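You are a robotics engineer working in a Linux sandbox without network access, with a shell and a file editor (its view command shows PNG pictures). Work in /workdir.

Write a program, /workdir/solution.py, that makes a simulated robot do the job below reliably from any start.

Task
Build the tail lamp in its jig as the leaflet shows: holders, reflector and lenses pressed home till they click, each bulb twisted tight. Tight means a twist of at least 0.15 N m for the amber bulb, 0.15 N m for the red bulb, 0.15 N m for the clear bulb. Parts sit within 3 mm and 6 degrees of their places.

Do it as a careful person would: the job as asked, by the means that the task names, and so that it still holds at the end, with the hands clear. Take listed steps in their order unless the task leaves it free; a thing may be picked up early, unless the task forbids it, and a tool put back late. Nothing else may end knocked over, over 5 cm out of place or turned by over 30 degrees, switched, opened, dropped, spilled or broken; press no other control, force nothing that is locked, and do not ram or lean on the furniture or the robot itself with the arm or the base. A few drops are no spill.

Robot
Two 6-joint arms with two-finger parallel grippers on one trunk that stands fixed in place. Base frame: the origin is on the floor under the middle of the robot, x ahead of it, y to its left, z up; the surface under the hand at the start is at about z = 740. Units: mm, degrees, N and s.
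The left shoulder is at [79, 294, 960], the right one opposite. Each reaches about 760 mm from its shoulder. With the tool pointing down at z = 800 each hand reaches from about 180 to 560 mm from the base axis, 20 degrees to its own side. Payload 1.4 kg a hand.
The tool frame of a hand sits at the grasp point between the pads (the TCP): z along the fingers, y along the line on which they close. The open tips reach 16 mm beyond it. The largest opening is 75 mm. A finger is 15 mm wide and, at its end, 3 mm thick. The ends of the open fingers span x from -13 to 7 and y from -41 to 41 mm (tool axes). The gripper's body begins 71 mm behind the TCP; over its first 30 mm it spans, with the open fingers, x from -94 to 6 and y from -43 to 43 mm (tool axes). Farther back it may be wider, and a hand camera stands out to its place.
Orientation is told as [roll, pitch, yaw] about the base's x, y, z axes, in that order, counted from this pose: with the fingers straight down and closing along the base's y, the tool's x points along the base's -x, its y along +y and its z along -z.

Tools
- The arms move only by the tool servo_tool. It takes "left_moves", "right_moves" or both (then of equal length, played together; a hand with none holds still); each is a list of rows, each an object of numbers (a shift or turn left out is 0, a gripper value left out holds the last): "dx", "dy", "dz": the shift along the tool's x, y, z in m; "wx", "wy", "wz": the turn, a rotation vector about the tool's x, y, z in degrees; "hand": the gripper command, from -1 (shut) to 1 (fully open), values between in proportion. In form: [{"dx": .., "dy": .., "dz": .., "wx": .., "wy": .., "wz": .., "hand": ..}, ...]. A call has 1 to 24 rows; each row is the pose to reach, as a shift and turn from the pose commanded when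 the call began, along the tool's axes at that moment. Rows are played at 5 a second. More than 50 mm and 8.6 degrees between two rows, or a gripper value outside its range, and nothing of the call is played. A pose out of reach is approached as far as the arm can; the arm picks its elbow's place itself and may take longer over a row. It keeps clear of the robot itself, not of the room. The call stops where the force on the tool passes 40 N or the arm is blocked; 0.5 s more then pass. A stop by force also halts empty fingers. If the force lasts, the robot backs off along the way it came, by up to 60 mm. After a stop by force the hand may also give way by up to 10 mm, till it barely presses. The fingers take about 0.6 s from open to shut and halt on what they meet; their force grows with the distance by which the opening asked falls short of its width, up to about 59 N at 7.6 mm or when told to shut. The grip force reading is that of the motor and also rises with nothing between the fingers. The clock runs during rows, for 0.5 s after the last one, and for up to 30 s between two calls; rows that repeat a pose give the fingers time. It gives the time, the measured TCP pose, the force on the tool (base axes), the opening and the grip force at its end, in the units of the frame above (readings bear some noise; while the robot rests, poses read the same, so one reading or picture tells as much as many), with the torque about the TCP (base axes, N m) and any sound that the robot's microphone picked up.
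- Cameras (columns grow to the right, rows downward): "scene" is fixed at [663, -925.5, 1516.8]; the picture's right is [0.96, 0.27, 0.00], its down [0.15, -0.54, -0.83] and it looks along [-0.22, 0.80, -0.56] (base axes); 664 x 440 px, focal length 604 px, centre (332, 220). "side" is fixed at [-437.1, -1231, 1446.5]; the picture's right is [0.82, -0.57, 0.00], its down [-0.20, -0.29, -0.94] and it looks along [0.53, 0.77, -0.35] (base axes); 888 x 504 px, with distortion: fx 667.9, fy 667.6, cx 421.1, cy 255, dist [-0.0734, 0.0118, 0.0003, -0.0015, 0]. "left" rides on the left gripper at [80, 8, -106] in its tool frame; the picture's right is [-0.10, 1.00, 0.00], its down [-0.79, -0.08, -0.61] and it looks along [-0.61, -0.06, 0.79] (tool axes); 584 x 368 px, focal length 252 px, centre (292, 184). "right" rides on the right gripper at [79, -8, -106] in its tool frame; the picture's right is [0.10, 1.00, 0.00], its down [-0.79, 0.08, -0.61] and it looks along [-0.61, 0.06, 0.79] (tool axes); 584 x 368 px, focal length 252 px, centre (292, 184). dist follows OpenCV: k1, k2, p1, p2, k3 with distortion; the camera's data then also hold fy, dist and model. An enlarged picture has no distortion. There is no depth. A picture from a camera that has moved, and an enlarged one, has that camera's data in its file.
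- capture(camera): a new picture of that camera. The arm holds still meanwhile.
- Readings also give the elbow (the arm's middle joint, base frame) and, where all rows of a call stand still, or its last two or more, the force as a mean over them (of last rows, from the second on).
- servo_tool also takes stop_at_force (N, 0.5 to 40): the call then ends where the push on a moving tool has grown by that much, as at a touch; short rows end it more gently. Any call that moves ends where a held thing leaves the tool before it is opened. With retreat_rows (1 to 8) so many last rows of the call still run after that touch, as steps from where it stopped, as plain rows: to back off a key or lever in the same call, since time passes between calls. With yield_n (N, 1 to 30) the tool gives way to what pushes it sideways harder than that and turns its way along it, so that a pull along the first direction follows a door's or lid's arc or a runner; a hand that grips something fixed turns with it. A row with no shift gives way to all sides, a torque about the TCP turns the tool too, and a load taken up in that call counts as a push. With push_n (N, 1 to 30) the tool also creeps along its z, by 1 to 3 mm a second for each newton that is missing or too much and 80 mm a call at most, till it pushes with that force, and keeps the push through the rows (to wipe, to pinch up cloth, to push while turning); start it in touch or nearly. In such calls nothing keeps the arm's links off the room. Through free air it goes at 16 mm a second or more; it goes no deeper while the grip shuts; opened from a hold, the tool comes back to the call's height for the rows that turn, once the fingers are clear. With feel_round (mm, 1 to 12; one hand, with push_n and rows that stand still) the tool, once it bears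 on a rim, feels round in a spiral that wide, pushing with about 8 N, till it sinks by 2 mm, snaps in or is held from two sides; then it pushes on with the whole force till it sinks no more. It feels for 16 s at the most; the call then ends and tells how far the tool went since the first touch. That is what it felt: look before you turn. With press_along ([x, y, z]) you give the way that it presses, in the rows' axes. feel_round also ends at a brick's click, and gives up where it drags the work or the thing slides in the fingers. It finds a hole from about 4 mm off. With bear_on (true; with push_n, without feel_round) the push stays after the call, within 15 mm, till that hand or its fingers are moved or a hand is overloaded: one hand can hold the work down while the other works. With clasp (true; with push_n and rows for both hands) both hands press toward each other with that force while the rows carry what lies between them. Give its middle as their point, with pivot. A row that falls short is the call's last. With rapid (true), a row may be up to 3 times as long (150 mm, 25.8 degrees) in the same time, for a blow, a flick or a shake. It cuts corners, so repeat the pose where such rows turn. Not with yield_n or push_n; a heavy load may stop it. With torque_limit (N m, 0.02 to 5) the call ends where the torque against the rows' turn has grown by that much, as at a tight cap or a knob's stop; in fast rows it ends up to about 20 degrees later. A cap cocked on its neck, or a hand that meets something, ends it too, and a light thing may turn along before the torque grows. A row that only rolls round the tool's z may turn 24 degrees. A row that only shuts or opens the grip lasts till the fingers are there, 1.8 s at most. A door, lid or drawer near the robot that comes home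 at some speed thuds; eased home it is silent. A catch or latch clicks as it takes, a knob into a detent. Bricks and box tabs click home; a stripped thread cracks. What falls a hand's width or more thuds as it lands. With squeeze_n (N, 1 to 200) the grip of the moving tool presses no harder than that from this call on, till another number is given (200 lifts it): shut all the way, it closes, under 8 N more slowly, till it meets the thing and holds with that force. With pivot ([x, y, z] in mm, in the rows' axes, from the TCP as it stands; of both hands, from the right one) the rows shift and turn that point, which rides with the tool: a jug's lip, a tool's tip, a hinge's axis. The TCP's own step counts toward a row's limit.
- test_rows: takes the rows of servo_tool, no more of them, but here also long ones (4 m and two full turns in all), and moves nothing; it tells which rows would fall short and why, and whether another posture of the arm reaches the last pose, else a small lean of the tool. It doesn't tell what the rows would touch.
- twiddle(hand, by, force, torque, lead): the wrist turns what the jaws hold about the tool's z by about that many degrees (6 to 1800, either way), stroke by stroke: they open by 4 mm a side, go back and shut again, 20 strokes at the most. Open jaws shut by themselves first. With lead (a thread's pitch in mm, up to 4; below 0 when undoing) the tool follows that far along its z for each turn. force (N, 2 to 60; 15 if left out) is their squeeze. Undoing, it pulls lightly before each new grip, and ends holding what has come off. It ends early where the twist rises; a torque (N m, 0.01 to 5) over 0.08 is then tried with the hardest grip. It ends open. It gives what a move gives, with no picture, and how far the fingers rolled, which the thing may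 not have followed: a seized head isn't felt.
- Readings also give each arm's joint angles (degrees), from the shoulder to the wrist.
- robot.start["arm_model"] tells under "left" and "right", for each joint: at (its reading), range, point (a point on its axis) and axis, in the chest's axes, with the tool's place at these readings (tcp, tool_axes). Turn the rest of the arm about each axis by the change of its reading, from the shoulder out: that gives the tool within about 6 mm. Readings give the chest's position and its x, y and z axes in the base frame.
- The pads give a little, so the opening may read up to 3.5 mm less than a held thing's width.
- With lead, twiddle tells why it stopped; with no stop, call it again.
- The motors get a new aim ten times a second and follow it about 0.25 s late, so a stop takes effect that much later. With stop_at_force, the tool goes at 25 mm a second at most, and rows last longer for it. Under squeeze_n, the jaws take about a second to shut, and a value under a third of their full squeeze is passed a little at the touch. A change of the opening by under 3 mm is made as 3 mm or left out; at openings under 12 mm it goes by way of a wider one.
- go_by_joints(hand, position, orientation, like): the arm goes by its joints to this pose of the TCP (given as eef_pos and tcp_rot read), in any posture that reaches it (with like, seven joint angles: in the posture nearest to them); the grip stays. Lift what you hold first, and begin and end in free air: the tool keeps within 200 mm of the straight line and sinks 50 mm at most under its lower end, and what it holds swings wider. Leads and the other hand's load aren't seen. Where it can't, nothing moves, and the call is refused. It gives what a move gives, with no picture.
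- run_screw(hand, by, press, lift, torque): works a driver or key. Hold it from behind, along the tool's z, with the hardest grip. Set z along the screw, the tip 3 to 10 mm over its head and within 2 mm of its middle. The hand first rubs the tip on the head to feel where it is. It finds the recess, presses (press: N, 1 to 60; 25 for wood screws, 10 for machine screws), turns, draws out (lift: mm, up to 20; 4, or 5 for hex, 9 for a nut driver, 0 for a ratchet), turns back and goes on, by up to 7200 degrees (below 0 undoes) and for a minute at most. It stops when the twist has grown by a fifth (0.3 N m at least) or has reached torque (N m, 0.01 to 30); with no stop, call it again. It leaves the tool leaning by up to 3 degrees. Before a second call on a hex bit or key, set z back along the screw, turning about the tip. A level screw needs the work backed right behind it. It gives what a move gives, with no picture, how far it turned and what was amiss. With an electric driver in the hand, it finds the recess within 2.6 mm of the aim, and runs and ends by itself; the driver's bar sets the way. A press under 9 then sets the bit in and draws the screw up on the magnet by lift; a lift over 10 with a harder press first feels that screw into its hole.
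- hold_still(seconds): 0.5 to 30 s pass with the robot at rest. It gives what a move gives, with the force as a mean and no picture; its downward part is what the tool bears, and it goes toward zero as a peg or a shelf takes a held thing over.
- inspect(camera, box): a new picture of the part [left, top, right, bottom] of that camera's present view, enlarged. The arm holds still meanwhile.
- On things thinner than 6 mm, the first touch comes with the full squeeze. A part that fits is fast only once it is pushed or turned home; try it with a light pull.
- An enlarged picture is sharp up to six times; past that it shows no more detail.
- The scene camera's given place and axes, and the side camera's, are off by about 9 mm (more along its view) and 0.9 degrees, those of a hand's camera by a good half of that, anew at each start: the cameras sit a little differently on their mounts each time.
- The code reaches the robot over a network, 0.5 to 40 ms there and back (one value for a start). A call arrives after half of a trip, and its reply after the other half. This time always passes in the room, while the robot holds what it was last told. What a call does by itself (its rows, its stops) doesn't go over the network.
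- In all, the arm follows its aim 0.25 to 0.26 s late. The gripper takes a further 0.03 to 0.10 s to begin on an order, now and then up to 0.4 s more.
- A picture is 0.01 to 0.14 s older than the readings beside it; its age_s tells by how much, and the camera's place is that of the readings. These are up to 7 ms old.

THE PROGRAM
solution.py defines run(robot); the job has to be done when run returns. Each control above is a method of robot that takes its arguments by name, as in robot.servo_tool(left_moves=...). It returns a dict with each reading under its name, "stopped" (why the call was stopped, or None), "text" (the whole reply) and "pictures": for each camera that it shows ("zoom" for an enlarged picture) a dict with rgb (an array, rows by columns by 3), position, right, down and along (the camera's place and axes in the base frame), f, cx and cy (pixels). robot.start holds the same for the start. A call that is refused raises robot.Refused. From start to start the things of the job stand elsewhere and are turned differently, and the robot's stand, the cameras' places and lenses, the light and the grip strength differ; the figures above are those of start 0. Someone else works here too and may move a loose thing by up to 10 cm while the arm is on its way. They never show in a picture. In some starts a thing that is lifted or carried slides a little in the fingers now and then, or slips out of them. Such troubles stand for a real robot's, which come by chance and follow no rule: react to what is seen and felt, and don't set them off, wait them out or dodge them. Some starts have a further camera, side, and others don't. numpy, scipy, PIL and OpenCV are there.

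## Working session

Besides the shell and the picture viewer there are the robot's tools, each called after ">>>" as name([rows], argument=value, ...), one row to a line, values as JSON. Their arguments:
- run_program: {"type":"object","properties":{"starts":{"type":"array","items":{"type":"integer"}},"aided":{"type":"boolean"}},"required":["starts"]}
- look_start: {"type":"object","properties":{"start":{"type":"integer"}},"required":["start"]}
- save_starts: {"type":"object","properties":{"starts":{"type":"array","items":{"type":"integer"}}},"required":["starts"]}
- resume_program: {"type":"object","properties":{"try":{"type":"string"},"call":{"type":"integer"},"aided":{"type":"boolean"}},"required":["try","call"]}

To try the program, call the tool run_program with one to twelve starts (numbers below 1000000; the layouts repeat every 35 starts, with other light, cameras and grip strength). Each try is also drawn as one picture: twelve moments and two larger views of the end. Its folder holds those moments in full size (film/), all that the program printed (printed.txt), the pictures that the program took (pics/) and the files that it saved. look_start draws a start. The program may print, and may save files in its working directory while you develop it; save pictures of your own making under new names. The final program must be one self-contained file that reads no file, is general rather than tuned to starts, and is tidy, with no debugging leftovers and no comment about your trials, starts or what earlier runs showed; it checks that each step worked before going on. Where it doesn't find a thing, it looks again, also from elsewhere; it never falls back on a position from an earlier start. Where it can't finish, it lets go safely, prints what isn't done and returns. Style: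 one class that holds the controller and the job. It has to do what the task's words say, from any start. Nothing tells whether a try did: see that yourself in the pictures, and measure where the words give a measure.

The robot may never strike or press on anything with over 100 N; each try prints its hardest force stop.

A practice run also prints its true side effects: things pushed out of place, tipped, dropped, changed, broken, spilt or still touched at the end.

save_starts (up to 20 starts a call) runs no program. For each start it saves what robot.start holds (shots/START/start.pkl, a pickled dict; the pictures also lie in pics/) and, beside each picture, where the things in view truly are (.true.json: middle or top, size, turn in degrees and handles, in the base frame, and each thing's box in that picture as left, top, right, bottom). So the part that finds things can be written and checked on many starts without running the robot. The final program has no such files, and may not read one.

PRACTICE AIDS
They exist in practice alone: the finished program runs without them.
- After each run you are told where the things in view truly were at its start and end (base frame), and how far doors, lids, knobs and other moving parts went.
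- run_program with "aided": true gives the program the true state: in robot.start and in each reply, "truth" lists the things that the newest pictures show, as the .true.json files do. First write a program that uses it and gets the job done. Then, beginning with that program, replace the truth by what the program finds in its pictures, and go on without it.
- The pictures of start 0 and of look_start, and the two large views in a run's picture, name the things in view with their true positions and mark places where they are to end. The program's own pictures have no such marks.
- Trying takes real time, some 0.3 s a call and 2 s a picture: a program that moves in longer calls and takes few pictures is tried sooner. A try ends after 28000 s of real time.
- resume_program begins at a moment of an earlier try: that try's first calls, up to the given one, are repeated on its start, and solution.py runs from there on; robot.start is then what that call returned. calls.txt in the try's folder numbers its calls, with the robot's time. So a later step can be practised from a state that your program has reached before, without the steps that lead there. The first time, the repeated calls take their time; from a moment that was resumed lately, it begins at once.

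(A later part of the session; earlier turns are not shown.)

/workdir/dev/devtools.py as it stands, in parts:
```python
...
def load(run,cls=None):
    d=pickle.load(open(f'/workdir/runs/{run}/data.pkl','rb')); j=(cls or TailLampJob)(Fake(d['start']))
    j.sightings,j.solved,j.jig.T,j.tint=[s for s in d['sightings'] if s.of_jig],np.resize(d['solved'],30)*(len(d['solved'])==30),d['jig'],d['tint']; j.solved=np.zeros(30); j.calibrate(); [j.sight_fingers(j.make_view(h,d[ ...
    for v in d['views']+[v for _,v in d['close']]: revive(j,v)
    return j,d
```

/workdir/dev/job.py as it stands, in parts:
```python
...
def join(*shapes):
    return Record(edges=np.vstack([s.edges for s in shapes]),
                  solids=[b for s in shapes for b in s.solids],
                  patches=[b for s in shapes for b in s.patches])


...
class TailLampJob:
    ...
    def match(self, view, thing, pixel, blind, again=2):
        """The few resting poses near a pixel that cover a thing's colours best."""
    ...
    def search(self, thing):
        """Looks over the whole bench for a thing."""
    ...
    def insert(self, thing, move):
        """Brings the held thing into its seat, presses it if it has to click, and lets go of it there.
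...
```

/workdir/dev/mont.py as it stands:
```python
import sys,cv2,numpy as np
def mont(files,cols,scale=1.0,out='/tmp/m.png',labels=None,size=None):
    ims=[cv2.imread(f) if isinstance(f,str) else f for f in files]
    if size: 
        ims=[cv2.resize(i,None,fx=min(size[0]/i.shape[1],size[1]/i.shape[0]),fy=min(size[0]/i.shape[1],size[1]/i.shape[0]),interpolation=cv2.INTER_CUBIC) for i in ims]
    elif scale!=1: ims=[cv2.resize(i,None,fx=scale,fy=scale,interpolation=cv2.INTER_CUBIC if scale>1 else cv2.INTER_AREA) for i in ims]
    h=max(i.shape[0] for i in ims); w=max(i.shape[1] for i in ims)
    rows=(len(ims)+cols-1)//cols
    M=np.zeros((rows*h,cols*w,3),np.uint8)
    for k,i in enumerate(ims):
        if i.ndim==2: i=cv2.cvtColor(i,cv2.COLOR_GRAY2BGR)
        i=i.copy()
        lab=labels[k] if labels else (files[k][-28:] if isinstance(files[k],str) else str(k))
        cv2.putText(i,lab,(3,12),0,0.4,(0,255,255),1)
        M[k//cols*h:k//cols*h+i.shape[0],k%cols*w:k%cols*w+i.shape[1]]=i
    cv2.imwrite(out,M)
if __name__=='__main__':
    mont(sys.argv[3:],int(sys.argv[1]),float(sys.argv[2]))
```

View /workdir/runs/042_start63/film.png

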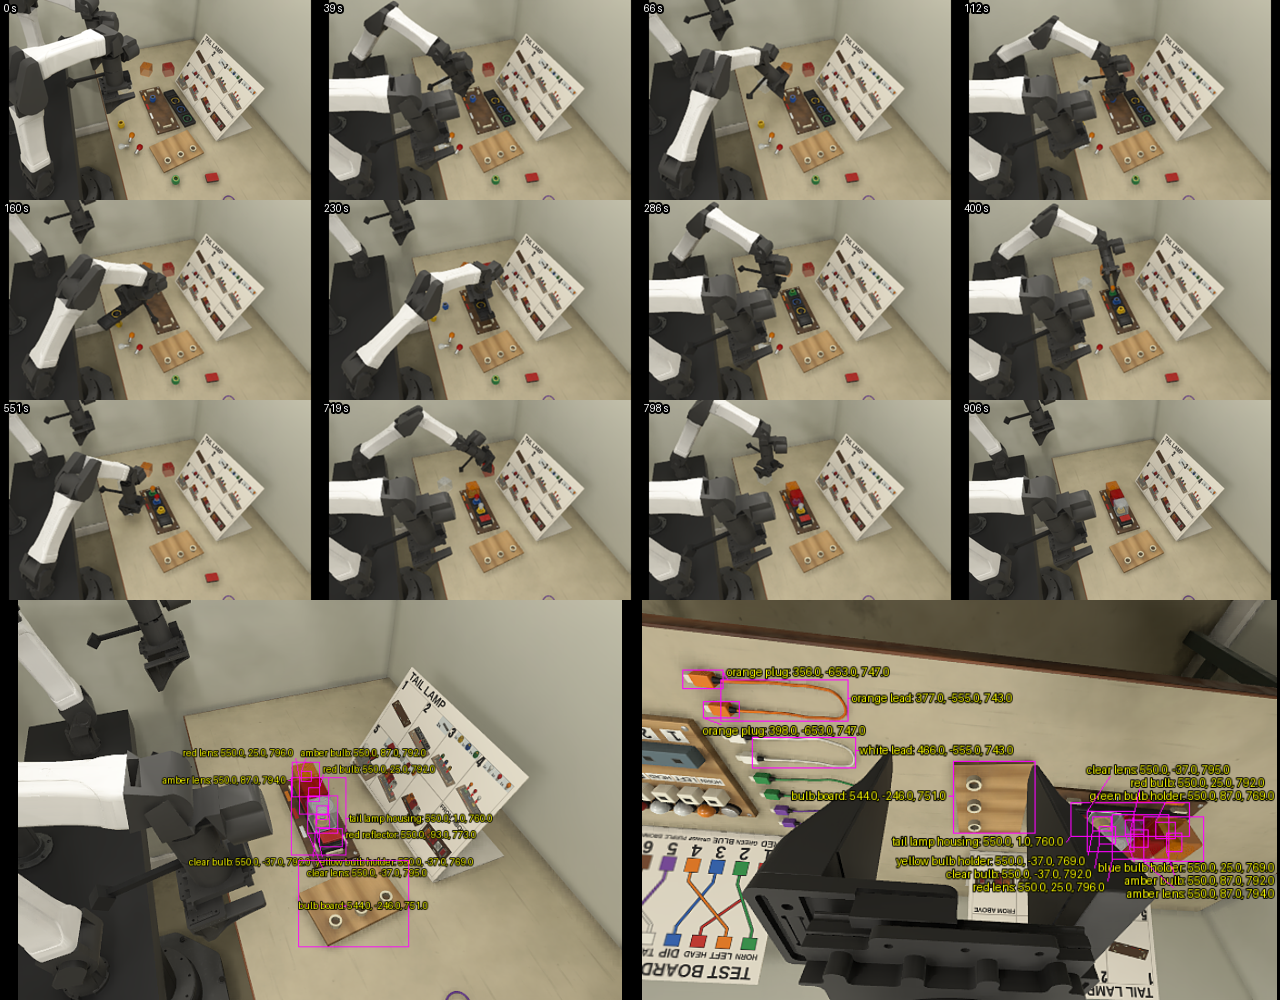

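```bash
cd /workdir/runs; for d in 029_start2 039_start23 039_start25; do echo "== $d"; grep -B9 -A7 "heard: pop" $d/log.txt | grep -v refit | cut -c1-150; done; cat 0[34]*/log.txt | grep -o "heard: [a-z ,]*" | sort | uniq -c
```

```text
== 029_start2
  #586 t671 r5 stop12 at[302.7 -64.  776.3] F[-0.7  0.5  1.3] M0.04 w24.1 g30 stopped in row 5 (right hand): FORCE
  #587 t672 r2 stop12 at[302.6 -63.9 776. ] F[-0.5  0.2  3.5] M0.02 w24.1 g29 stopped in row 2 (right hand): FORCE
  #588 t673 r6 stop7 at[302.8 -64.  776. ] F[1.1 0.6 4.4] M0.09 w24.1 g30 stopped in row 3 (right hand): FORCE
  #589 t674 r6 stop7 at[302.5 -63.9 775.7] F[1.5 0.5 4.2] M0.0 w24.1 g29 stopped in row 3 (right hand): FORCE
  #590 t675 r3  at[304.1 -63.6 832.3] F[ 1.  -0.2 -2.5] M0.0 w24.1 g29 
= set_down clear bulb -> None #590 t675
 plan clear bulb right lean78 cost9.1 final=False to[277.9  62.3 760.4]
  #592 t681 r22  at[305.4  71.6 821.4] F[ 7.9 -1.5  0.6] M-0.28 w24.1 g29 
  #594 t684 r6 stop12 at[304.6  63.7 801.6] F[ 2.5 -1.9  1.6] M-0.06 w24.1 g29 heard: pop | stopped in row 4 (right hand): FORCE
  #595 t685 r4 stop12 at[305.3  63.4 802.1] F[ 0.2 -2.9  0.5] M-0.07 w24.1 g29 stopped in row 2 (right hand): FORCE
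  #596 t686 r12 stop7 at[306.   62.8 803.3] F[-1.5 -2.7  2.9] M-0.03 w24.1 g29 stopped in row 2 (right hand): FORCE
  #597 t688 r13 stop7 at[306.4  62.7 803.6] F[ 1.3  0.6 -0.1] M0.03 w24.1 g29 stopped in row 2 (right hand): FORCE
  #598 t688 r1 sque200 at[310.   62.8 804.6] F[ 1.7 -0.8  1. ] M-0.01 w36.0 g0 
  #599 t689 r2  at[308.8  63.3 846.1] F[ 0.3  0.2 -0.8] M0.03 w36.0 g0 
= set_down clear bulb -> None #599 t689
 plan clear bulb left lean-60 cost6.3 final=True to[440.3 -40.5 808. ]
== 039_start23
 lineup clear lens est[ 1.1 -1.1  9.6] tilt1 err[ 1.3 -3.1 -0.6] ttilt1 #533
  #534 t753 r2 stop12 at[548.4 -40.  818. ] F[ 3.3  1.4 -0.6] M-0.01 w55.0 g55 
  #535 t755 r4 stop10 at[548.9 -39.  814.2] F[-1.   0.   3.1] M0.03 w55.0 g55 stopped in row 4 (right hand): FORCE
  #536 t756 r3 stop10 at[548.9 -39.1 814. ] F[-0.1 -0.1  3.4] M0.0 w55.0 g55 stopped in row 3 (right hand): FORCE
 lower left9.3 clear lens
  #537 t757 r2  at[548.5 -40.3 810.8] F[ 1.3 -1.7 17.2] M0.04 w55.0 g55 
  #538 t758 r2  at[548.5 -40.5 809.4] F[-1.3 -2.1 17.9] M0.04 w55.0 g55 
  #539 t759 r2  at[548.5 -39.7 807.4] F[-1.6 -1.3 21.9] M0.05 w55.0 g55 
  #540 t760 r2  at[546.4 -40.3 804.5] F[ 0.7 -1.8 26.7] M0.21 w55.0 g55 
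  #541 t761 r2  at[544.5 -39.1 798.4] F[-0.5 -1.1 27.8] M0.23 w55.0 g55 heard: pop
  #542 t762 r2  at[543.2 -38.5 794.3] F[-1.7 -2.1 33.5] M0.09 w55.0 g55 
  #543 t766 r4 stop12 at[547.1 -39.  817.5] F[-1.1 -0.8 -0.9] M-0.01 w55.0 g55 
 lineup clear lens est[-1.5 -1.   9.7] tilt6 err[ 0.7 -4.   0.5] ttilt9 #544
  #545 t768 r8  at[546.  -40.  879.5] F[-2.3 -0.5 -1.4] M0.0 w55.0 g54 
  #546 t771 r10 stop12 at[548.8 -40.9 879.5] F[4.2 0.7 0.4] M-0.03 w55.0 g55 
== 039_start25
 lineup clear lens est[ 0.7  1.2 15.8] tilt0 err[-0.2 -2.8  0.6] ttilt1 #455
  #456 t610 r2 stop12 at[499.2 -88.1 817. ] F[ 1.6  0.1 -1.1] M-0.02 w55.1 g49 
  #457 t611 r4 stop10 at[498.1 -88.4 814. ] F[1.  0.8 2.4] M-0.01 w55.1 g50 stopped in row 4 (right hand): FORCE
  #458 t612 r4 stop10 at[498.2 -88.8 814.2] F[-1.1 -1.1  0.7] M-0.01 w55.1 g50 stopped in row 3 (right hand): FORCE
 lower left11.1 clear lens
  #459 t613 r2  at[497.6 -89.  811.6] F[-1.2 -0.5 13.8] M-0.01 w55.1 g50 
  #460 t614 r2  at[497.7 -88.4 810. ] F[ 0.1  1.1 18.5] M-0.02 w55.1 g50 
  #461 t615 r2  at[498.1 -88.  807.9] F[-1.9  0.6 20.5] M0.02 w55.1 g50 heard: pop
  #462 t616 r2  at[496.5 -87.6 804.4] F[ 0.1  1.2 22.5] M-0.04 w55.1 g50 
  #463 t617 r2  at[494.9 -88.3 799.5] F[-0.3 -0.3 28. ] M-0.02 w55.1 g50 
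  #464 t618 r2  at[494.4 -88.5 797.4] F[ 1.5 -0.1 34.5] M0.07 w55.1 g50 
  #465 t621 r3 stop12 at[498.9 -88.4 817. ] F[ 1.3  0.4 -0.8] M-0.03 w55.1 g50 
 lineup clear lens est[-0.5 -0.8 10. ] tilt6 err[-0.4 -1.8 -0.2] ttilt8 #466
      3 heard: pop
    238 heard: snap
     22 heard: snap 
```

```bash
cd /workdir/runs; ls 042_start63/pics | tail -n 8; tail -n 4 042_start63/calls.txt | cut -c1-200; python3 - <<'EOF'
import pickle,glob,sys
sys.path.insert(0,'/workdir/dev')
from devtools import *
for d in ('042_start63','039_start23','039_start25'):
    fs=sorted(glob.glob(d+'/cases/*.pkl'))[-11:]
    print(d)
    for f in fs:
        t=pickle.load(open(f,'rb'))['truth']
        print(' ',f.split('/')[-1],' | '.join(f"{n.split()[0][:3]}{n.split()[-1][:4]} {t[n]['centre'][2]:.1f}/{t[n]['tilt']:.0f}" for n in t if any(k in n for k in ('lens','refl','holder','housing'))))
print(t['red lens'])
EOF
```

```text
666_zoom.json
666_zoom.png
670_zoom.json
670_zoom.png
679_zoom.json
679_zoom.png
693_zoom.json
693_zoom.png
641 901.0 s test_rows
642 901.9 s servo_tool
643 902.0 s test_rows
644 905.5 s servo_tool
042_start63
  0474g.pkl taihous 760.0/0 | grehold 769.0/0 | bluhold 769.0/1 | yelhold 769.0/0 | redrefl 785.0/2 | amblens 768.0/0 | redlens 768.0/0 | clelens 768.0/0
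  0502g.pkl taihous 760.0/0 | grehold 769.0/0 | bluhold 769.0/1 | yelhold 769.0/0 | redrefl 773.0/0 | amblens 869.0/1 | redlens 768.0/0 | clelens 768.0/0
  0506g.pkl taihous 760.0/0 | grehold 769.0/0 | bluhold 769.0/1 | yelhold 769.0/0 | redrefl 773.0/0 | amblens 807.0/1 | redlens 768.0/0 | clelens 768.0/0
  0531g.pkl taihous 760.0/0 | grehold 769.0/0 | bluhold 769.0/1 | yelhold 769.0/0 | redrefl 773.0/0 | amblens 795.0/0 | redlens 871.0/2 | clelens 768.0/0
  0535g.pkl taihous 760.0/0 | grehold 769.0/0 | bluhold 769.0/1 | yelhold 769.0/0 | redrefl 773.0/0 | amblens 795.0/0 | redlens 805.0/1 | clelens 768.0/0
  0547g.pkl taihous 760.0/0 | grehold 769.0/0 | bluhold 769.0/1 | yelhold 769.0/0 | redrefl 773.0/0 | amblens 795.0/0 | redlens 809.0/10 | clelens 768.0/0
  0565g.pkl taihous 760.0/0 | grehold 769.0/0 | bluhold 769.0/1 | yelhold 769.0/0 | redrefl 773.0/0 | amblens 795.0/0 | redlens 808.0/11 | clelens 768.0/0
  0590g.pkl taihous 760.0/0 | grehold 769.0/0 | bluhold 769.0/1 | yelhold 769.0/0 | redrefl 773.0/0 | amblens 794.0/0 | redlens 796.0/0 | clelens 829.0/0
  0614g.pkl taihous 760.0/0 | grehold 769.0/0 | bluhold 769.0/1 | yelhold 769.0/0 | redrefl 773.0/0 | amblens 794.0/0 | redlens 796.0/0 | clelens 868.0/1
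  0618g.pkl taihous 760.0/0 | grehold 769.0/0 | bluhold 769.0/1 | yelhold 769.0/0 | redrefl 773.0/0 | amblens 794.0/0 | redlens 796.0/0 | clelens 811.0/2
  0627g.pkl taihous 760.0/0 | grehold 769.0/0 | bluhold 769.0/1 | yelhold 769.0/0 | redrefl 773.0/0 | amblens 794.0/0 | redlens 796.0/0 | clelens 804.0/0
039_start23
  0386g.pkl taihous 760.0/0 | grehold 770.0/2 | bluhold 769.0/1 | yelhold 769.0/1 | redrefl 747.0/0 | amblens 768.0/0 | redlens 768.0/0 | clelens 768.0/0
  0439g.pkl taihous 760.0/0 | grehold 770.0/2 | bluhold 769.0/1 | yelhold 769.0/0 | redrefl 807.0/2 | amblens 768.0/0 | redlens 768.0/0 | clelens 768.0/0
  0442g.pkl taihous 760.0/0 | grehold 770.0/2 | bluhold 769.0/1 | yelhold 769.0/0 | redrefl 785.0/1 | amblens 768.0/0 | redlens 768.0/0 | clelens 768.0/0
  0469g.pkl taihous 760.0/0 | grehold 770.0/2 | bluhold 769.0/1 | yelhold 769.0/0 | redrefl 773.0/0 | amblens 864.0/1 | redlens 768.0/0 | clelens 768.0/0
  0472g.pkl taihous 760.0/0 | grehold 770.0/2 | bluhold 769.0/1 | yelhold 769.0/0 | redrefl 773.0/0 | amblens 810.0/1 | redlens 768.0/0 | clelens 768.0/0
  0497g.pkl taihous 760.0/0 | grehold 770.0/2 | bluhold 769.0/1 | yelhold 769.0/0 | redrefl 773.0/0 | amblens 795.0/0 | redlens 865.0/4 | clelens 768.0/0
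  0502g.pkl taihous 760.0/0 | grehold 770.0/2 | bluhold 769.0/1 | yelhold 769.0/0 | redrefl 773.0/0 | amblens 795.0/0 | redlens 803.0/0 | clelens 768.0/0
  0529g.pkl taihous 760.0/0 | grehold 770.0/2 | bluhold 769.0/1 | yelhold 769.0/0 | redrefl 773.0/0 | amblens 795.0/0 | redlens 795.0/0 | clelens 868.0/3
  0533g.pkl taihous 760.0/0 | grehold 770.0/2 | bluhold 769.0/1 | yelhold 769.0/0 | redrefl 773.0/0 | amblens 795.0/0 | redlens 795.0/0 | clelens 804.0/1
  0544g.pkl taihous 760.0/0 | grehold 770.0/2 | bluhold 769.0/1 | yelhold 769.0/0 | redrefl 773.0/0 | amblens 795.0/0 | redlens 796.0/0 | clelens 803.0/9
  0548g.pkl taihous 760.0/0 | grehold 770.0/2 | bluhold 769.0/1 | yelhold 769.0/0 | redrefl 773.0/0 | amblens 795.0/0 | redlens 796.0/0 | clelens 808.0/2
039_start25
  0359g.pkl taihous 760.0/0 | grehold 769.0/0 | bluhold 769.0/0 | yelhold 769.0/0 | redrefl 809.0/2 | amblens 768.0/0 | redlens 768.0/0 | clelens 768.0/0
  0362g.pkl taihous 760.0/0 | grehold 769.0/0 | bluhold 769.0/0 | yelhold 769.0/0 | redrefl 784.0/1 | amblens 768.0/0 | redlens 768.0/0 | clelens 768.0/0
  0388g.pkl taihous 760.0/0 | grehold 769.0/0 | bluhold 769.0/0 | yelhold 769.0/0 | redrefl 773.0/0 | amblens 865.0/2 | redlens 768.0/0 | clelens 768.0/0
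  0391g.pkl taihous 760.0/0 | grehold 769.0/0 | bluhold 769.0/0 | yelhold 769.0/0 | redrefl 773.0/0 | amblens 809.0/1 | redlens 768.0/0 | clelens 768.0/0
  0416g.pkl taihous 760.0/0 | grehold 769.0/0 | bluhold 769.0/0 | yelhold 769.0/0 | redrefl 773.0/0 | amblens 795.0/0 | redlens 873.0/1 | clelens 768.0/0
  0420g.pkl taihous 760.0/0 | grehold 769.0/0 | bluhold 769.0/0 | yelhold 769.0/0 | redrefl 773.0/0 | amblens 795.0/0 | redlens 808.0/0 | clelens 768.0/0
  0424g.pkl taihous 760.0/0 | grehold 769.0/0 | bluhold 769.0/0 | yelhold 769.0/0 | redrefl 773.0/0 | amblens 795.0/0 | redlens 806.0/2 | clelens 768.0/0
  0452g.pkl taihous 760.0/0 | grehold 769.0/0 | bluhold 769.0/0 | yelhold 769.0/0 | redrefl 773.0/0 | amblens 795.0/0 | redlens 795.0/0 | clelens 867.0/1
  0455g.pkl taihous 760.0/0 | grehold 769.0/0 | bluhold 769.0/0 | yelhold 769.0/0 | redrefl 773.0/0 | amblens 795.0/0 | redlens 795.0/0 | clelens 809.0/1
  0466g.pkl taihous 760.0/0 | grehold 769.0/0 | bluhold 769.0/0 | yelhold 769.0/0 | redrefl 773.0/0 | amblens 795.0/0 | redlens 796.0/0 | clelens 804.0/8
  0470g.pkl taihous 760.0/0 | grehold 769.0/0 | bluhold 769.0/0 | yelhold 769.0/0 | redrefl 773.0/0 | amblens 795.0/0 | redlens 796.0/0 | clelens 808.0/1
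{'name': 'red lens', 'centre': [499.0, -26.0, 796.0], 'size': [56.0, 56.0, 57.0], 'yaw': 180.0, 'tilt': 0, 'foot_top_z': [767.0, 824.0]}
```

```bash
cd /workdir; cat > dev/presses.py <<'EOF'
import glob,re,sys,collections,numpy as np
rows=[]
for f in sorted(sum((glob.glob(f'/workdir/runs/{p}*/log.txt') for p in sys.argv[1:]),[])):
    L=open(f).read().splitlines(); lu=''
    for i,l in enumerate(L):
        if l.startswith(' lineup'): lu=l
        m=re.match(r' lower left([-\d.]+) (.*)',l)
        if not m or not re.search('lens|holder|reflector',m[2]) or m[2] not in lu: continue
        if not any(x.startswith(' lineup') for x in L[max(i-9,0):i]): continue
        seq=[];snap=None
        def zf(x):
            a=re.search(r'at\[(.*?)\] F\[(.*?)\]',x); return float(a[1].split()[2]),float(a[2].split()[2])
        z0,f0=zf(L[i-1]); left=float(m[1])
        for x in L[i+1:i+14]:
            if not re.match(r'  #\d+ t\d+ [lr]\d+  at',x): break
            z,fz=zf(x); seq.append((left+(z+.14*fz)-(z0+.14*f0),fz))
            if 'snap' in x: snap=seq[-1]; break
        if 'snap' in L[i-1]: snap=(left,f0)
        rows.append((m[2].split()[-1],left,snap,seq,f.split('/')[-2],i,lu))
for kind,thr in (('holder',9),('reflector',2.5),('lens',3.5)):
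    R=[r for r in rows if r[0]==kind]
    print(kind,len(R))
    b=collections.defaultdict(list)
    for r in R: b[int(r[1]//1.5)*1.5].append(r)
    for k in sorted(b):
        s=[r[2] for r in b[k] if r[2]]
        print(f'  left {k:5.1f}+ n{len(b[k]):3d} snaps {len(s):3d}', f'at left {np.min(s,0)[0]:.1f}..{np.max(s,0)[0]:.1f} F {np.min(s,0)[1]:.0f}..{np.max(s,0)[1]:.0f}' if s else '')
if 1:
  for r in rows:
    if r[0]!='holder' and r[1]>5 and r[3]: print(r[4],r[0][:4],r[1],'SNAP' if r[2] else '----',' '.join(f'{a:.1f}/{b:.0f}' for a,b in r[3]))
EOF
python3 dev/presses.py 038 039 040 042
```

```text
holder 116
  left   3.0+ n 20 snaps  20 at left -6.3..-0.8 F 10..22
  left   4.5+ n 59 snaps  59 at left -5.5..1.4 F 10..21
  left   6.0+ n 17 snaps  17 at left -3.7..1.5 F 12..18
  left   7.5+ n  5 snaps   5 at left -4.4..-0.9 F 15..18
  left   9.0+ n  5 snaps   0 
  left  10.5+ n  7 snaps   0 
  left  12.0+ n  1 snaps   0 
  left  13.5+ n  2 snaps   0 
reflector 49
  left   0.0+ n  1 snaps   0 
  left   4.5+ n 11 snaps  10 at left 3.0..5.7 F 0..22
  left   6.0+ n 16 snaps  13 at left -4.3..5.7 F 14..39
  left   7.5+ n  5 snaps   4 at left 4.6..6.8 F 15..19
  left   9.0+ n 12 snaps   2 at left 2.3..5.6 F 18..26
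  left  10.5+ n  4 snaps   0 
lens 95
  left   0.0+ n  1 snaps   1 at left -0.9..-0.9 F 21..21
  left   3.0+ n  6 snaps   6 at left -1.8..2.3 F 21..23
  left   4.5+ n 52 snaps  52 at left -1.7..4.8 F 16..27
  left   6.0+ n 23 snaps  23 at left 3.8..5.8 F 17..26
  left   7.5+ n  7 snaps   5 at left 3.8..6.7 F 14..22
  left   9.0+ n  3 snaps   1 at left 2.0..2.0 F 17..17
  left  10.5+ n  1 snaps   0 
  left  12.0+ n  2 snaps   1 at left -1.4..-1.4 F 32..32
038_start11 lens 6.7 SNAP 6.0/15 4.9/18
038_start11 lens 6.9 SNAP 7.2/9 6.5/10 5.8/22
038_start11 lens 5.8 SNAP 5.7/6 5.5/15 4.1/20
038_start13 refl 7.1 ---- 6.4/6 5.6/18 3.9/21 2.2/26 -3.4/27 -4.8/35
038_start13 refl 6.3 ---- 5.4/6 3.8/13 3.0/18 0.5/22 -2.7/26 -6.4/30 -7.2/38
038_start13 refl 6.0 SNAP 5.2/6 0.8/10 -0.5/18 -2.2/24 -4.3/26
038_start13 lens 5.3 SNAP 5.3/8 4.1/14 3.2/21 1.5/23 -1.7/26
038_start14 refl 6.2 SNAP 6.8/9 6.4/12 4.7/17
038_start14 lens 6.3 SNAP 6.2/8 5.5/14 5.0/24
038_start14 lens 6.7 SNAP 6.2/8 5.6/18 4.6/24
038_start15 refl 6.2 SNAP 5.8/6 4.8/18
038_start15 lens 5.4 SNAP 5.5/8 5.6/18 4.8/22
038_start15 lens 7.1 SNAP 7.3/7 6.8/15 5.8/21
038_start15 lens 6.4 SNAP 6.6/11 5.9/13 5.0/22
038_start17 refl 7.0 SNAP 7.8/10 7.0/12 5.7/21
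038_start17 lens 5.5 SNAP 5.8/11 5.1/15 4.1/22
038_start17 lens 5.2 SNAP 5.4/10 4.5/11 3.2/22
038_start17 lens 5.2 SNAP 5.6/8 5.3/12 4.2/18 1.9/24
038_start18 refl 11.4 ---- 11.4/16 10.8/18 10.3/24 9.5/26 7.6/29 4.5/32 1.7/35
038_start18 refl 6.4 SNAP 6.2/4 6.2/13 5.9/18 5.4/22 4.1/26 2.6/30 -0.7/32 -2.4/39
038_start18 lens 5.7 SNAP 5.1/9 5.0/18 3.9/22
038_start18 lens 8.0 SNAP 7.9/16 6.7/17
038_start7 refl 9.6 ---- 8.4/14 7.6/19 7.3/25 5.8/27 1.6/28 -1.5/35
038_start7 refl 9.3 ---- 8.3/13 7.0/16 6.4/23 5.6/26 2.4/27 -0.6/32 6.2/16
038_start7 refl 10.0 ---- 9.3/15 9.2/21 8.3/21 7.1/26 4.3/28 2.0/33 8.3/15
038_start7 refl 6.3 SNAP 6.6/9 5.4/16
038_start7 lens 5.3 SNAP 5.3/9 5.0/16 3.9/23
038_start7 lens 6.7 SNAP 5.4/12 5.1/19 3.9/22
038_start7 lens 5.4 SNAP 4.8/10 3.3/19 1.4/23
039_start12 lens 5.2 SNAP 5.2/7 5.3/18 3.8/22
039_start12 lens 5.6 SNAP 5.3/6 5.3/18 4.3/21
039_start12 lens 5.4 SNAP 5.9/10 5.6/14 3.9/19
039_start20 refl 6.1 SNAP 6.2/8 5.7/17
039_start20 lens 6.0 SNAP 5.5/16 4.3/17
039_start20 lens 6.7 SNAP 6.8/8 6.4/15 5.1/22
039_start20 lens 8.0 SNAP 7.0/15 6.4/20 4.3/22
039_start22 refl 7.5 SNAP 6.3/14 5.2/16
039_start22 lens 6.0 SNAP 5.7/14 5.2/20
039_start22 lens 5.7 SNAP 6.0/11 5.5/14 4.6/21
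039_start22 lens 6.2 SNAP 6.3/10 5.7/12 4.4/21
039_start23 refl 5.4 SNAP 5.7/10 4.8/15 3.2/22
039_start23 lens 5.3 SNAP 4.5/5 3.0/17
039_start23 lens 9.3 ---- 8.0/17 6.7/18 5.3/22 3.1/27 -2.9/28 -6.2/34
039_start23 lens 5.6 SNAP 5.7/10 4.4/12 2.6/18
039_start25 lens 5.5 SNAP 5.5/8 4.3/15 3.1/23
039_start25 lens 5.3 SNAP 5.4/10 4.3/16 2.8/20 0.5/24
039_start25 lens 11.1 ---- 10.3/14 9.4/18 7.6/20 4.4/22 0.2/28 -1.0/34
039_start25 lens 5.8 SNAP 5.7/11 4.5/16
040_start19 refl 5.1 SNAP 5.2/7 4.7/15 4.0/22
040_start19 lens 5.7 SNAP 6.0/7 5.2/12 4.1/17
040_start19 lens 6.8 SNAP 5.8/15 4.9/19
040_start21 refl 7.6 SNAP 5.9/14 4.6/19
040_start21 lens 12.3 SNAP 11.3/13 11.3/20 11.1/23 10.5/26 7.3/28 3.9/31 -1.4/32
040_start21 lens 7.2 SNAP 6.2/13 5.8/20
040_start21 lens 5.7 SNAP 5.5/8 5.2/18 3.9/22
040_start24 refl 6.8 SNAP 5.2/15 3.9/19
040_start24 lens 5.3 SNAP 5.7/9 4.7/9 3.2/19
040_start24 lens 5.7 SNAP 5.8/6 5.1/14 3.8/20
040_start26 refl 9.9 SNAP 9.3/14 8.6/17 5.6/18
040_start27 refl 5.7 ---- 6.3/1
040_start27 lens 5.2 SNAP 5.4/7 5.0/13 3.2/17
040_start27 lens 12.4 ---- 10.2/13 10.0/21 9.3/22 7.8/26 3.8/30 1.6/34
040_start28 lens 5.5 SNAP 4.8/8 3.6/16 2.3/20
040_start29 refl 7.3 ---- 5.9/14 4.4/18 3.7/23 1.1/26 -3.9/29 -4.8/37
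040_start29 refl 6.3 SNAP 6.4/8 5.5/16
040_start29 lens 5.2 SNAP 5.3/7 5.4/16 3.7/20
040_start29 lens 5.2 SNAP 5.7/9 5.4/12 4.1/20
040_start29 lens 7.0 SNAP 6.0/15 5.1/17 3.8/21
040_start31 refl 7.0 SNAP 5.7/15 4.6/20
040_start31 lens 5.6 SNAP 6.1/12 5.0/11 4.4/22
040_start31 lens 7.3 SNAP 6.3/12 5.3/18
040_start31 lens 6.4 SNAP 5.9/8 5.2/19 4.2/24
040_start32 refl 5.6 SNAP 5.3/8 3.4/14
040_start32 lens 5.2 SNAP 5.3/7 4.9/13 2.8/16
040_start34 refl 5.5 SNAP 5.9/10 4.8/16
040_start34 lens 7.1 SNAP 6.2/15 6.0/21 5.6/23 3.8/26
040_start34 lens 5.9 SNAP 5.8/10 5.0/15 3.9/22
040_start34 lens 8.6 SNAP 7.9/16 7.1/17 5.7/22
042_start39 refl 11.1 ---- 10.7/16 10.0/19 9.4/24 7.9/25 4.7/28 3.4/36
042_start39 refl 9.9 ---- 9.3/13 9.5/21 9.3/23 7.6/27 4.5/28 2.3/33
042_start39 refl 9.1 ---- 8.7/15 7.9/18 7.1/22 6.0/25 2.3/28 0.2/33 6.2/12
042_start39 refl 9.5 ---- 9.5/17 9.1/20 8.9/23 7.5/28 4.2/28 2.5/36
042_start39 refl 10.2 ---- 9.8/16 9.3/20 9.0/23 7.5/27 4.0/28 2.6/35
042_start39 refl 9.8 ---- 9.1/15 8.8/18 8.1/24 7.4/27 5.2/29 2.4/32 8.2/12
042_start39 refl 10.5 ---- 9.5/14 9.7/21 9.2/23 8.1/27 5.0/28 2.6/32 1.3/38
042_start39 refl 9.8 ---- 8.8/14 8.8/19 8.6/24 6.7/26 2.8/28 1.2/35
042_start39 refl 9.2 ---- 8.3/12 7.9/17 8.0/24 6.9/26 4.2/28 1.5/33 1.3/38
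042_start39 refl 8.6 ---- 8.1/16 8.0/21 7.4/22 5.8/26 2.8/29 0.8/35
042_start39 refl 9.4 SNAP 9.1/17 8.2/18 8.4/26 6.4/26 2.3/26
042_start39 lens 7.6 SNAP 6.8/5 6.1/12 5.4/17 3.8/17
042_start39 lens 5.3 SNAP 5.4/10 4.9/16 3.8/21
042_start43 refl 7.5 SNAP 5.7/15
042_start43 lens 9.8 SNAP 9.0/16 8.2/20 2.0/17
042_start43 lens 5.2 SNAP 5.2/8 4.9/14 3.0/22
042_start45 refl 8.1 SNAP 8.1/15 6.8/17
042_start45 lens 6.6 SNAP 5.6/15 4.4/18
042_start45 lens 7.7 SNAP 7.2/6 5.6/14
042_start49 refl 10.5 ---- 9.4/15 9.0/18 8.4/24 6.7/26 3.5/29 1.1/33
042_start49 refl 5.2 SNAP 5.4/10 4.6/12 3.4/21
042_start49 lens 5.7 SNAP 5.4/9 4.6/19
042_start49 lens 5.5 SNAP 5.8/10 5.3/12 4.2/22
042_start49 lens 7.1 SNAP 6.0/6 5.2/16 4.4/22
042_start52 refl 6.9 SNAP 5.4/14
042_start52 lens 6.6 SNAP 5.1/12 3.9/17
042_start58 refl 7.0 SNAP 4.9/3 3.6/15
042_start58 lens 5.9 SNAP 5.9/7 4.6/10 3.2/18
042_start58 lens 5.1 SNAP 4.6/9 3.1/14 1.8/20
042_start63 refl 7.3 SNAP 5.4/7 3.5/17
042_start63 lens 8.8 ---- 8.8/7 7.8/14 6.8/18 4.6/23 0.4/22 -3.8/26 -8.3/31 -9.4/37
042_start63 lens 9.8 ---- 9.6/4 9.1/13 8.0/17 6.0/22 5.2/27 1.1/26 -1.6/31 -2.8/39
042_start63 lens 8.4 ---- 9.8/2
042_start68 lens 6.4 SNAP 6.2/16 5.0/18
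042_start68 lens 7.1 SNAP 6.8/15 6.6/19 6.5/23 4.7/25
042_start68 lens 6.3 SNAP 5.4/14 3.9/18
```

```bash
cd /workdir/runs/042_start39; sed -n 526,592p log.txt | grep -v "r2  at" | cut -c1-170; python3 - <<'EOF'
import pickle,glob,sys
sys.path.insert(0,'/workdir/dev')
from devtools import *
for f in sorted(glob.glob('cases/0[45]*.pkl'))[:13]:
    t=pickle.load(open(f,'rb'))['truth']; print(f,t['red reflector']['centre'],t['red reflector']['yaw'],t['red reflector']['tilt'],t['tail lamp housing']['centre'],t['tail lamp housing']['yaw'])
EOF
```

```text
  #398 t528 r7 stop10 at[ 383.  -222.   761.5] F[-0.1  0.8  1. ] M0.01 w56.8 g0 
 lower left-0.0 None
  #399 t529 r1 sque50.0 at[ 383.1 -222.4  760.8] F[2.  0.9 5.5] M0.01 w45.1 g47 
  #400 t530 r3  at[ 383.9 -222.2  820.9] F[ 0.8  1.2 -0.5] M-0.01 w45.1 g46 
= pick reflector -> True #400 t530
  #402 t536 r24  at[ 497.5 -142.9  821.3] F[-0.5 -0.2  0.7] M-0.03 w45.1 g47 
 refit reflector q0.87 found1.00 col0.87 n171 d[-0.   1.3 -1.4] rot[-0.1 -0.8 -0. ] #403 true[497.0, -141.0, 807.0] tilt1 mine[ 497.6 -143.3  806.4]
 refit jig q0.59 found0.91 col0.65 n302 d[ 1.  -1.9 -1.4] rot[-0.6 -0.  -0.2] #403 
 lineup reflector est[-1.3  3.4 35.4] tilt1 err[0.7 0.4 0.6] ttilt1 #403
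  #404 t537 r2 stop12 at[ 498.1 -145.7  819.9] F[-2.1  0.3  0.9] M-0.02 w45.1 g47 
  #405 t538 r3 stop12 at[ 499.3 -146.2  795.7] F[0.4 0.4 0.1] M-0.01 w45.1 g47 
 refit reflector q0.91 found0.96 col0.95 n171 d[-0.2  1.9 -0.5] rot[-0.1 -0.2 -0. ] #406 true[499.0, -144.0, 782.0] tilt2 mine[ 499.  -145.5  781.7]
 refit jig q0.59 found0.90 col0.66 n277 d[ 1.  -1.3 -1.3] rot[-0.7  0.1 -0.1] #406 
 lineup reflector est[ 0.   0.5 10.8] tilt1 err[0.1 0.5 1. ] ttilt2 #406
  #407 t540 r2 stop12 at[ 499.5 -147.2  791.3] F[-0.2 -1.2  0.4] M0.0 w45.1 g47 
  #408 t541 r4 stop10 at[ 499.8 -147.2  791.3] F[0.1 0.1 4.3] M0.01 w45.1 g47 stopped in row 4 (right hand): FORCE
  #409 t542 r4 stop10 at[ 499.7 -147.   791.4] F[ 0.7 -0.4  4.5] M0.02 w45.1 g48 stopped in row 4 (right hand): FORCE
 lower left11.1 reflector
  #416 t551 r2 stop12 at[ 497.2 -147.3  791.8] F[-1.2 -0.7 -1.8] M0.0 w45.1 g47 
 refit reflector q0.91 found0.95 col0.96 n171 d[-0.   1.8 -0.2] rot[-0.3 -2.5  0.1] #417 true[498.0, -148.0, 777.0] tilt1 mine[ 497.1 -146.9  778.3]
 refit jig q0.42 found0.69 col0.61 n246 d[ 0.2 -3.2 -0.8] rot[-0.5 -0.3  0.1] #417 
 lineup reflector est[-1.5  0.7  6.2] tilt3 err[-0.4  4.7  1.4] ttilt1 #417
  #418 t552 r2 stop12 at[ 499.1 -148.1  792.4] F[ 2.   0.1 -1.2] M-0.01 w45.1 g47 
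  #419 t553 r4 stop10 at[ 498.7 -147.   791.3] F[-1.   0.5  3.1] M0.0 w45.1 g47 stopped in row 4 (right hand): FORCE
  #420 t555 r3 stop10 at[ 498.3 -146.3  791.3] F[-2.8 -0.7  1.8] M-0.02 w45.1 g47 stopped in row 3 (right hand): FORCE
 lower left9.9 reflector
  #427 t563 r2 stop12 at[ 498.3 -149.1  794.3] F[ 1.   0.3 -0.9] M0.02 w44.8 g47 
 refit reflector q0.94 found0.98 col0.96 n171 d[-0.1  1.6 -0.3] rot[-0.4 -5.1  0.3] #428 true[498.0, -149.0, 780.0] tilt3 mine[ 498.3 -148.9  780.7]
 refit jig q0.58 found0.85 col0.68 n295 d[ 1.2 -0.3 -0.8] rot[-1.  -0.4 -0.2] #428 
 lineup reflector est[-1.1 -3.8  8.3] tilt3 err[0.9 1.2 0.5] ttilt3 #428
  #429 t564 r2 stop12 at[ 499.8 -143.8  792.4] F[-2.2  0.  -0.5] M-0.02 w44.8 g46 
  #430 t566 r4 stop10 at[ 499.3 -141.4  790.8] F[-1.  -0.5  3.4] M0.0 w44.8 g47 stopped in row 4 (right hand): FORCE
  #431 t567 r3 stop10 at[ 499.5 -141.4  790.7] F[-0.1 -0.4  2.8] M0.0 w44.8 g47 stopped in row 3 (right hand): FORCE
 lower left9.1 reflector
  #439 t575 r2 stop12 at[ 498.6 -142.9  789.3] F[1.2 0.9 2.1] M0.0 w45.1 g47 stops so far: 1, the hardest at 42 N
  #440 t576 r2 stop12 at[ 496.2 -149.7  792.7] F[ 0.2  0.3 -1.3] M0.02 w45.1 g47 stops so far: 1, the hardest at 42 N
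  #441 t577 r2 stop12 at[ 498.1 -146.5  795.2] F[ 1.7  0.3 -1.1] M-0.02 w45.1 g47 stops so far: 1, the hardest at 42 N
 refit reflector q0.91 found0.95 col0.96 n171 d[-0.4  1.8  0.4] rot[-0.3 -1.1  0.1] #442 true[498.0, -146.0, 781.0] tilt4 mine[ 497.6 -145.   782.2]
 refit jig q0.51 found0.78 col0.65 n297 d[0.2 0.6 0.4] rot[-0.3  0.2  0.3] #442 
 lineup reflector est[-1.2 -1.1  9.6] tilt3 err[-0.1 -0.1  0.8] ttilt4 #442
  #443 t578 r2 stop12 at[ 499.1 -147.1  793.2] F[-2.4 -0.1 -0.7] M0.0 w45.1 g47 stops so far: 1, the hardest at 42 N
  #444 t580 r4 stop10 at[ 499.2 -147.6  791. ] F[-0.3 -0.3  3.9] M-0.03 w45.1 g47 stops so far: 1, the hardest at 42 N | stopped in row 4 (right hand): FORCE
  #445 t581 r3 stop10 at[ 499.1 -147.3  790.9] F[-2.6 -0.5  1.1] M-0.02 w45.1 g47 stops so far: 1, the hardest at 42 N | stopped in row 3 (right hand): FORCE
 lower left9.5 reflector
cases/0403g.pkl [497.0, -141.0, 807.0] 90.0 1 [499.0, -50.0, 760.0] -90.0
cases/0406g.pkl [499.0, -144.0, 782.0] 90.0 2 [499.0, -50.0, 760.0] -90.0
cases/0417g.pkl [498.0, -148.0, 777.0] 90.0 1 [499.0, -50.0, 760.0] -90.0
cases/0428g.pkl [498.0, -149.0, 780.0] 90.0 3 [500.0, -50.0, 760.0] -90.0
cases/0442g.pkl [498.0, -146.0, 781.0] 89.0 4 [499.0, -51.0, 760.0] -90.0
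cases/0453g.pkl [498.0, -146.0, 779.0] 90.0 1 [499.0, -50.0, 760.0] -90.0
cases/0464g.pkl [499.0, -146.0, 779.0] 90.0 0 [500.0, -50.0, 760.0] -90.0
cases/0477g.pkl [500.0, -145.0, 781.0] 90.0 2 [500.0, -50.0, 760.0] -90.0
cases/0489g.pkl [498.0, -146.0, 778.0] 90.0 3 [500.0, -50.0, 760.0] -90.0
cases/0500g.pkl [499.0, -146.0, 780.0] 89.0 2 [500.0, -49.0, 760.0] -90.0
cases/0512g.pkl [498.0, -146.0, 779.0] 90.0 1 [500.0, -49.0, 760.0] -90.0
cases/0523g.pkl [499.0, -144.0, 780.0] 89.0 2 [500.0, -49.0, 760.0] -90.0
cases/0554g.pkl [500.0, -144.0, 773.0] 90.0 0 [500.0, -50.0, 760.0] -90.0
```

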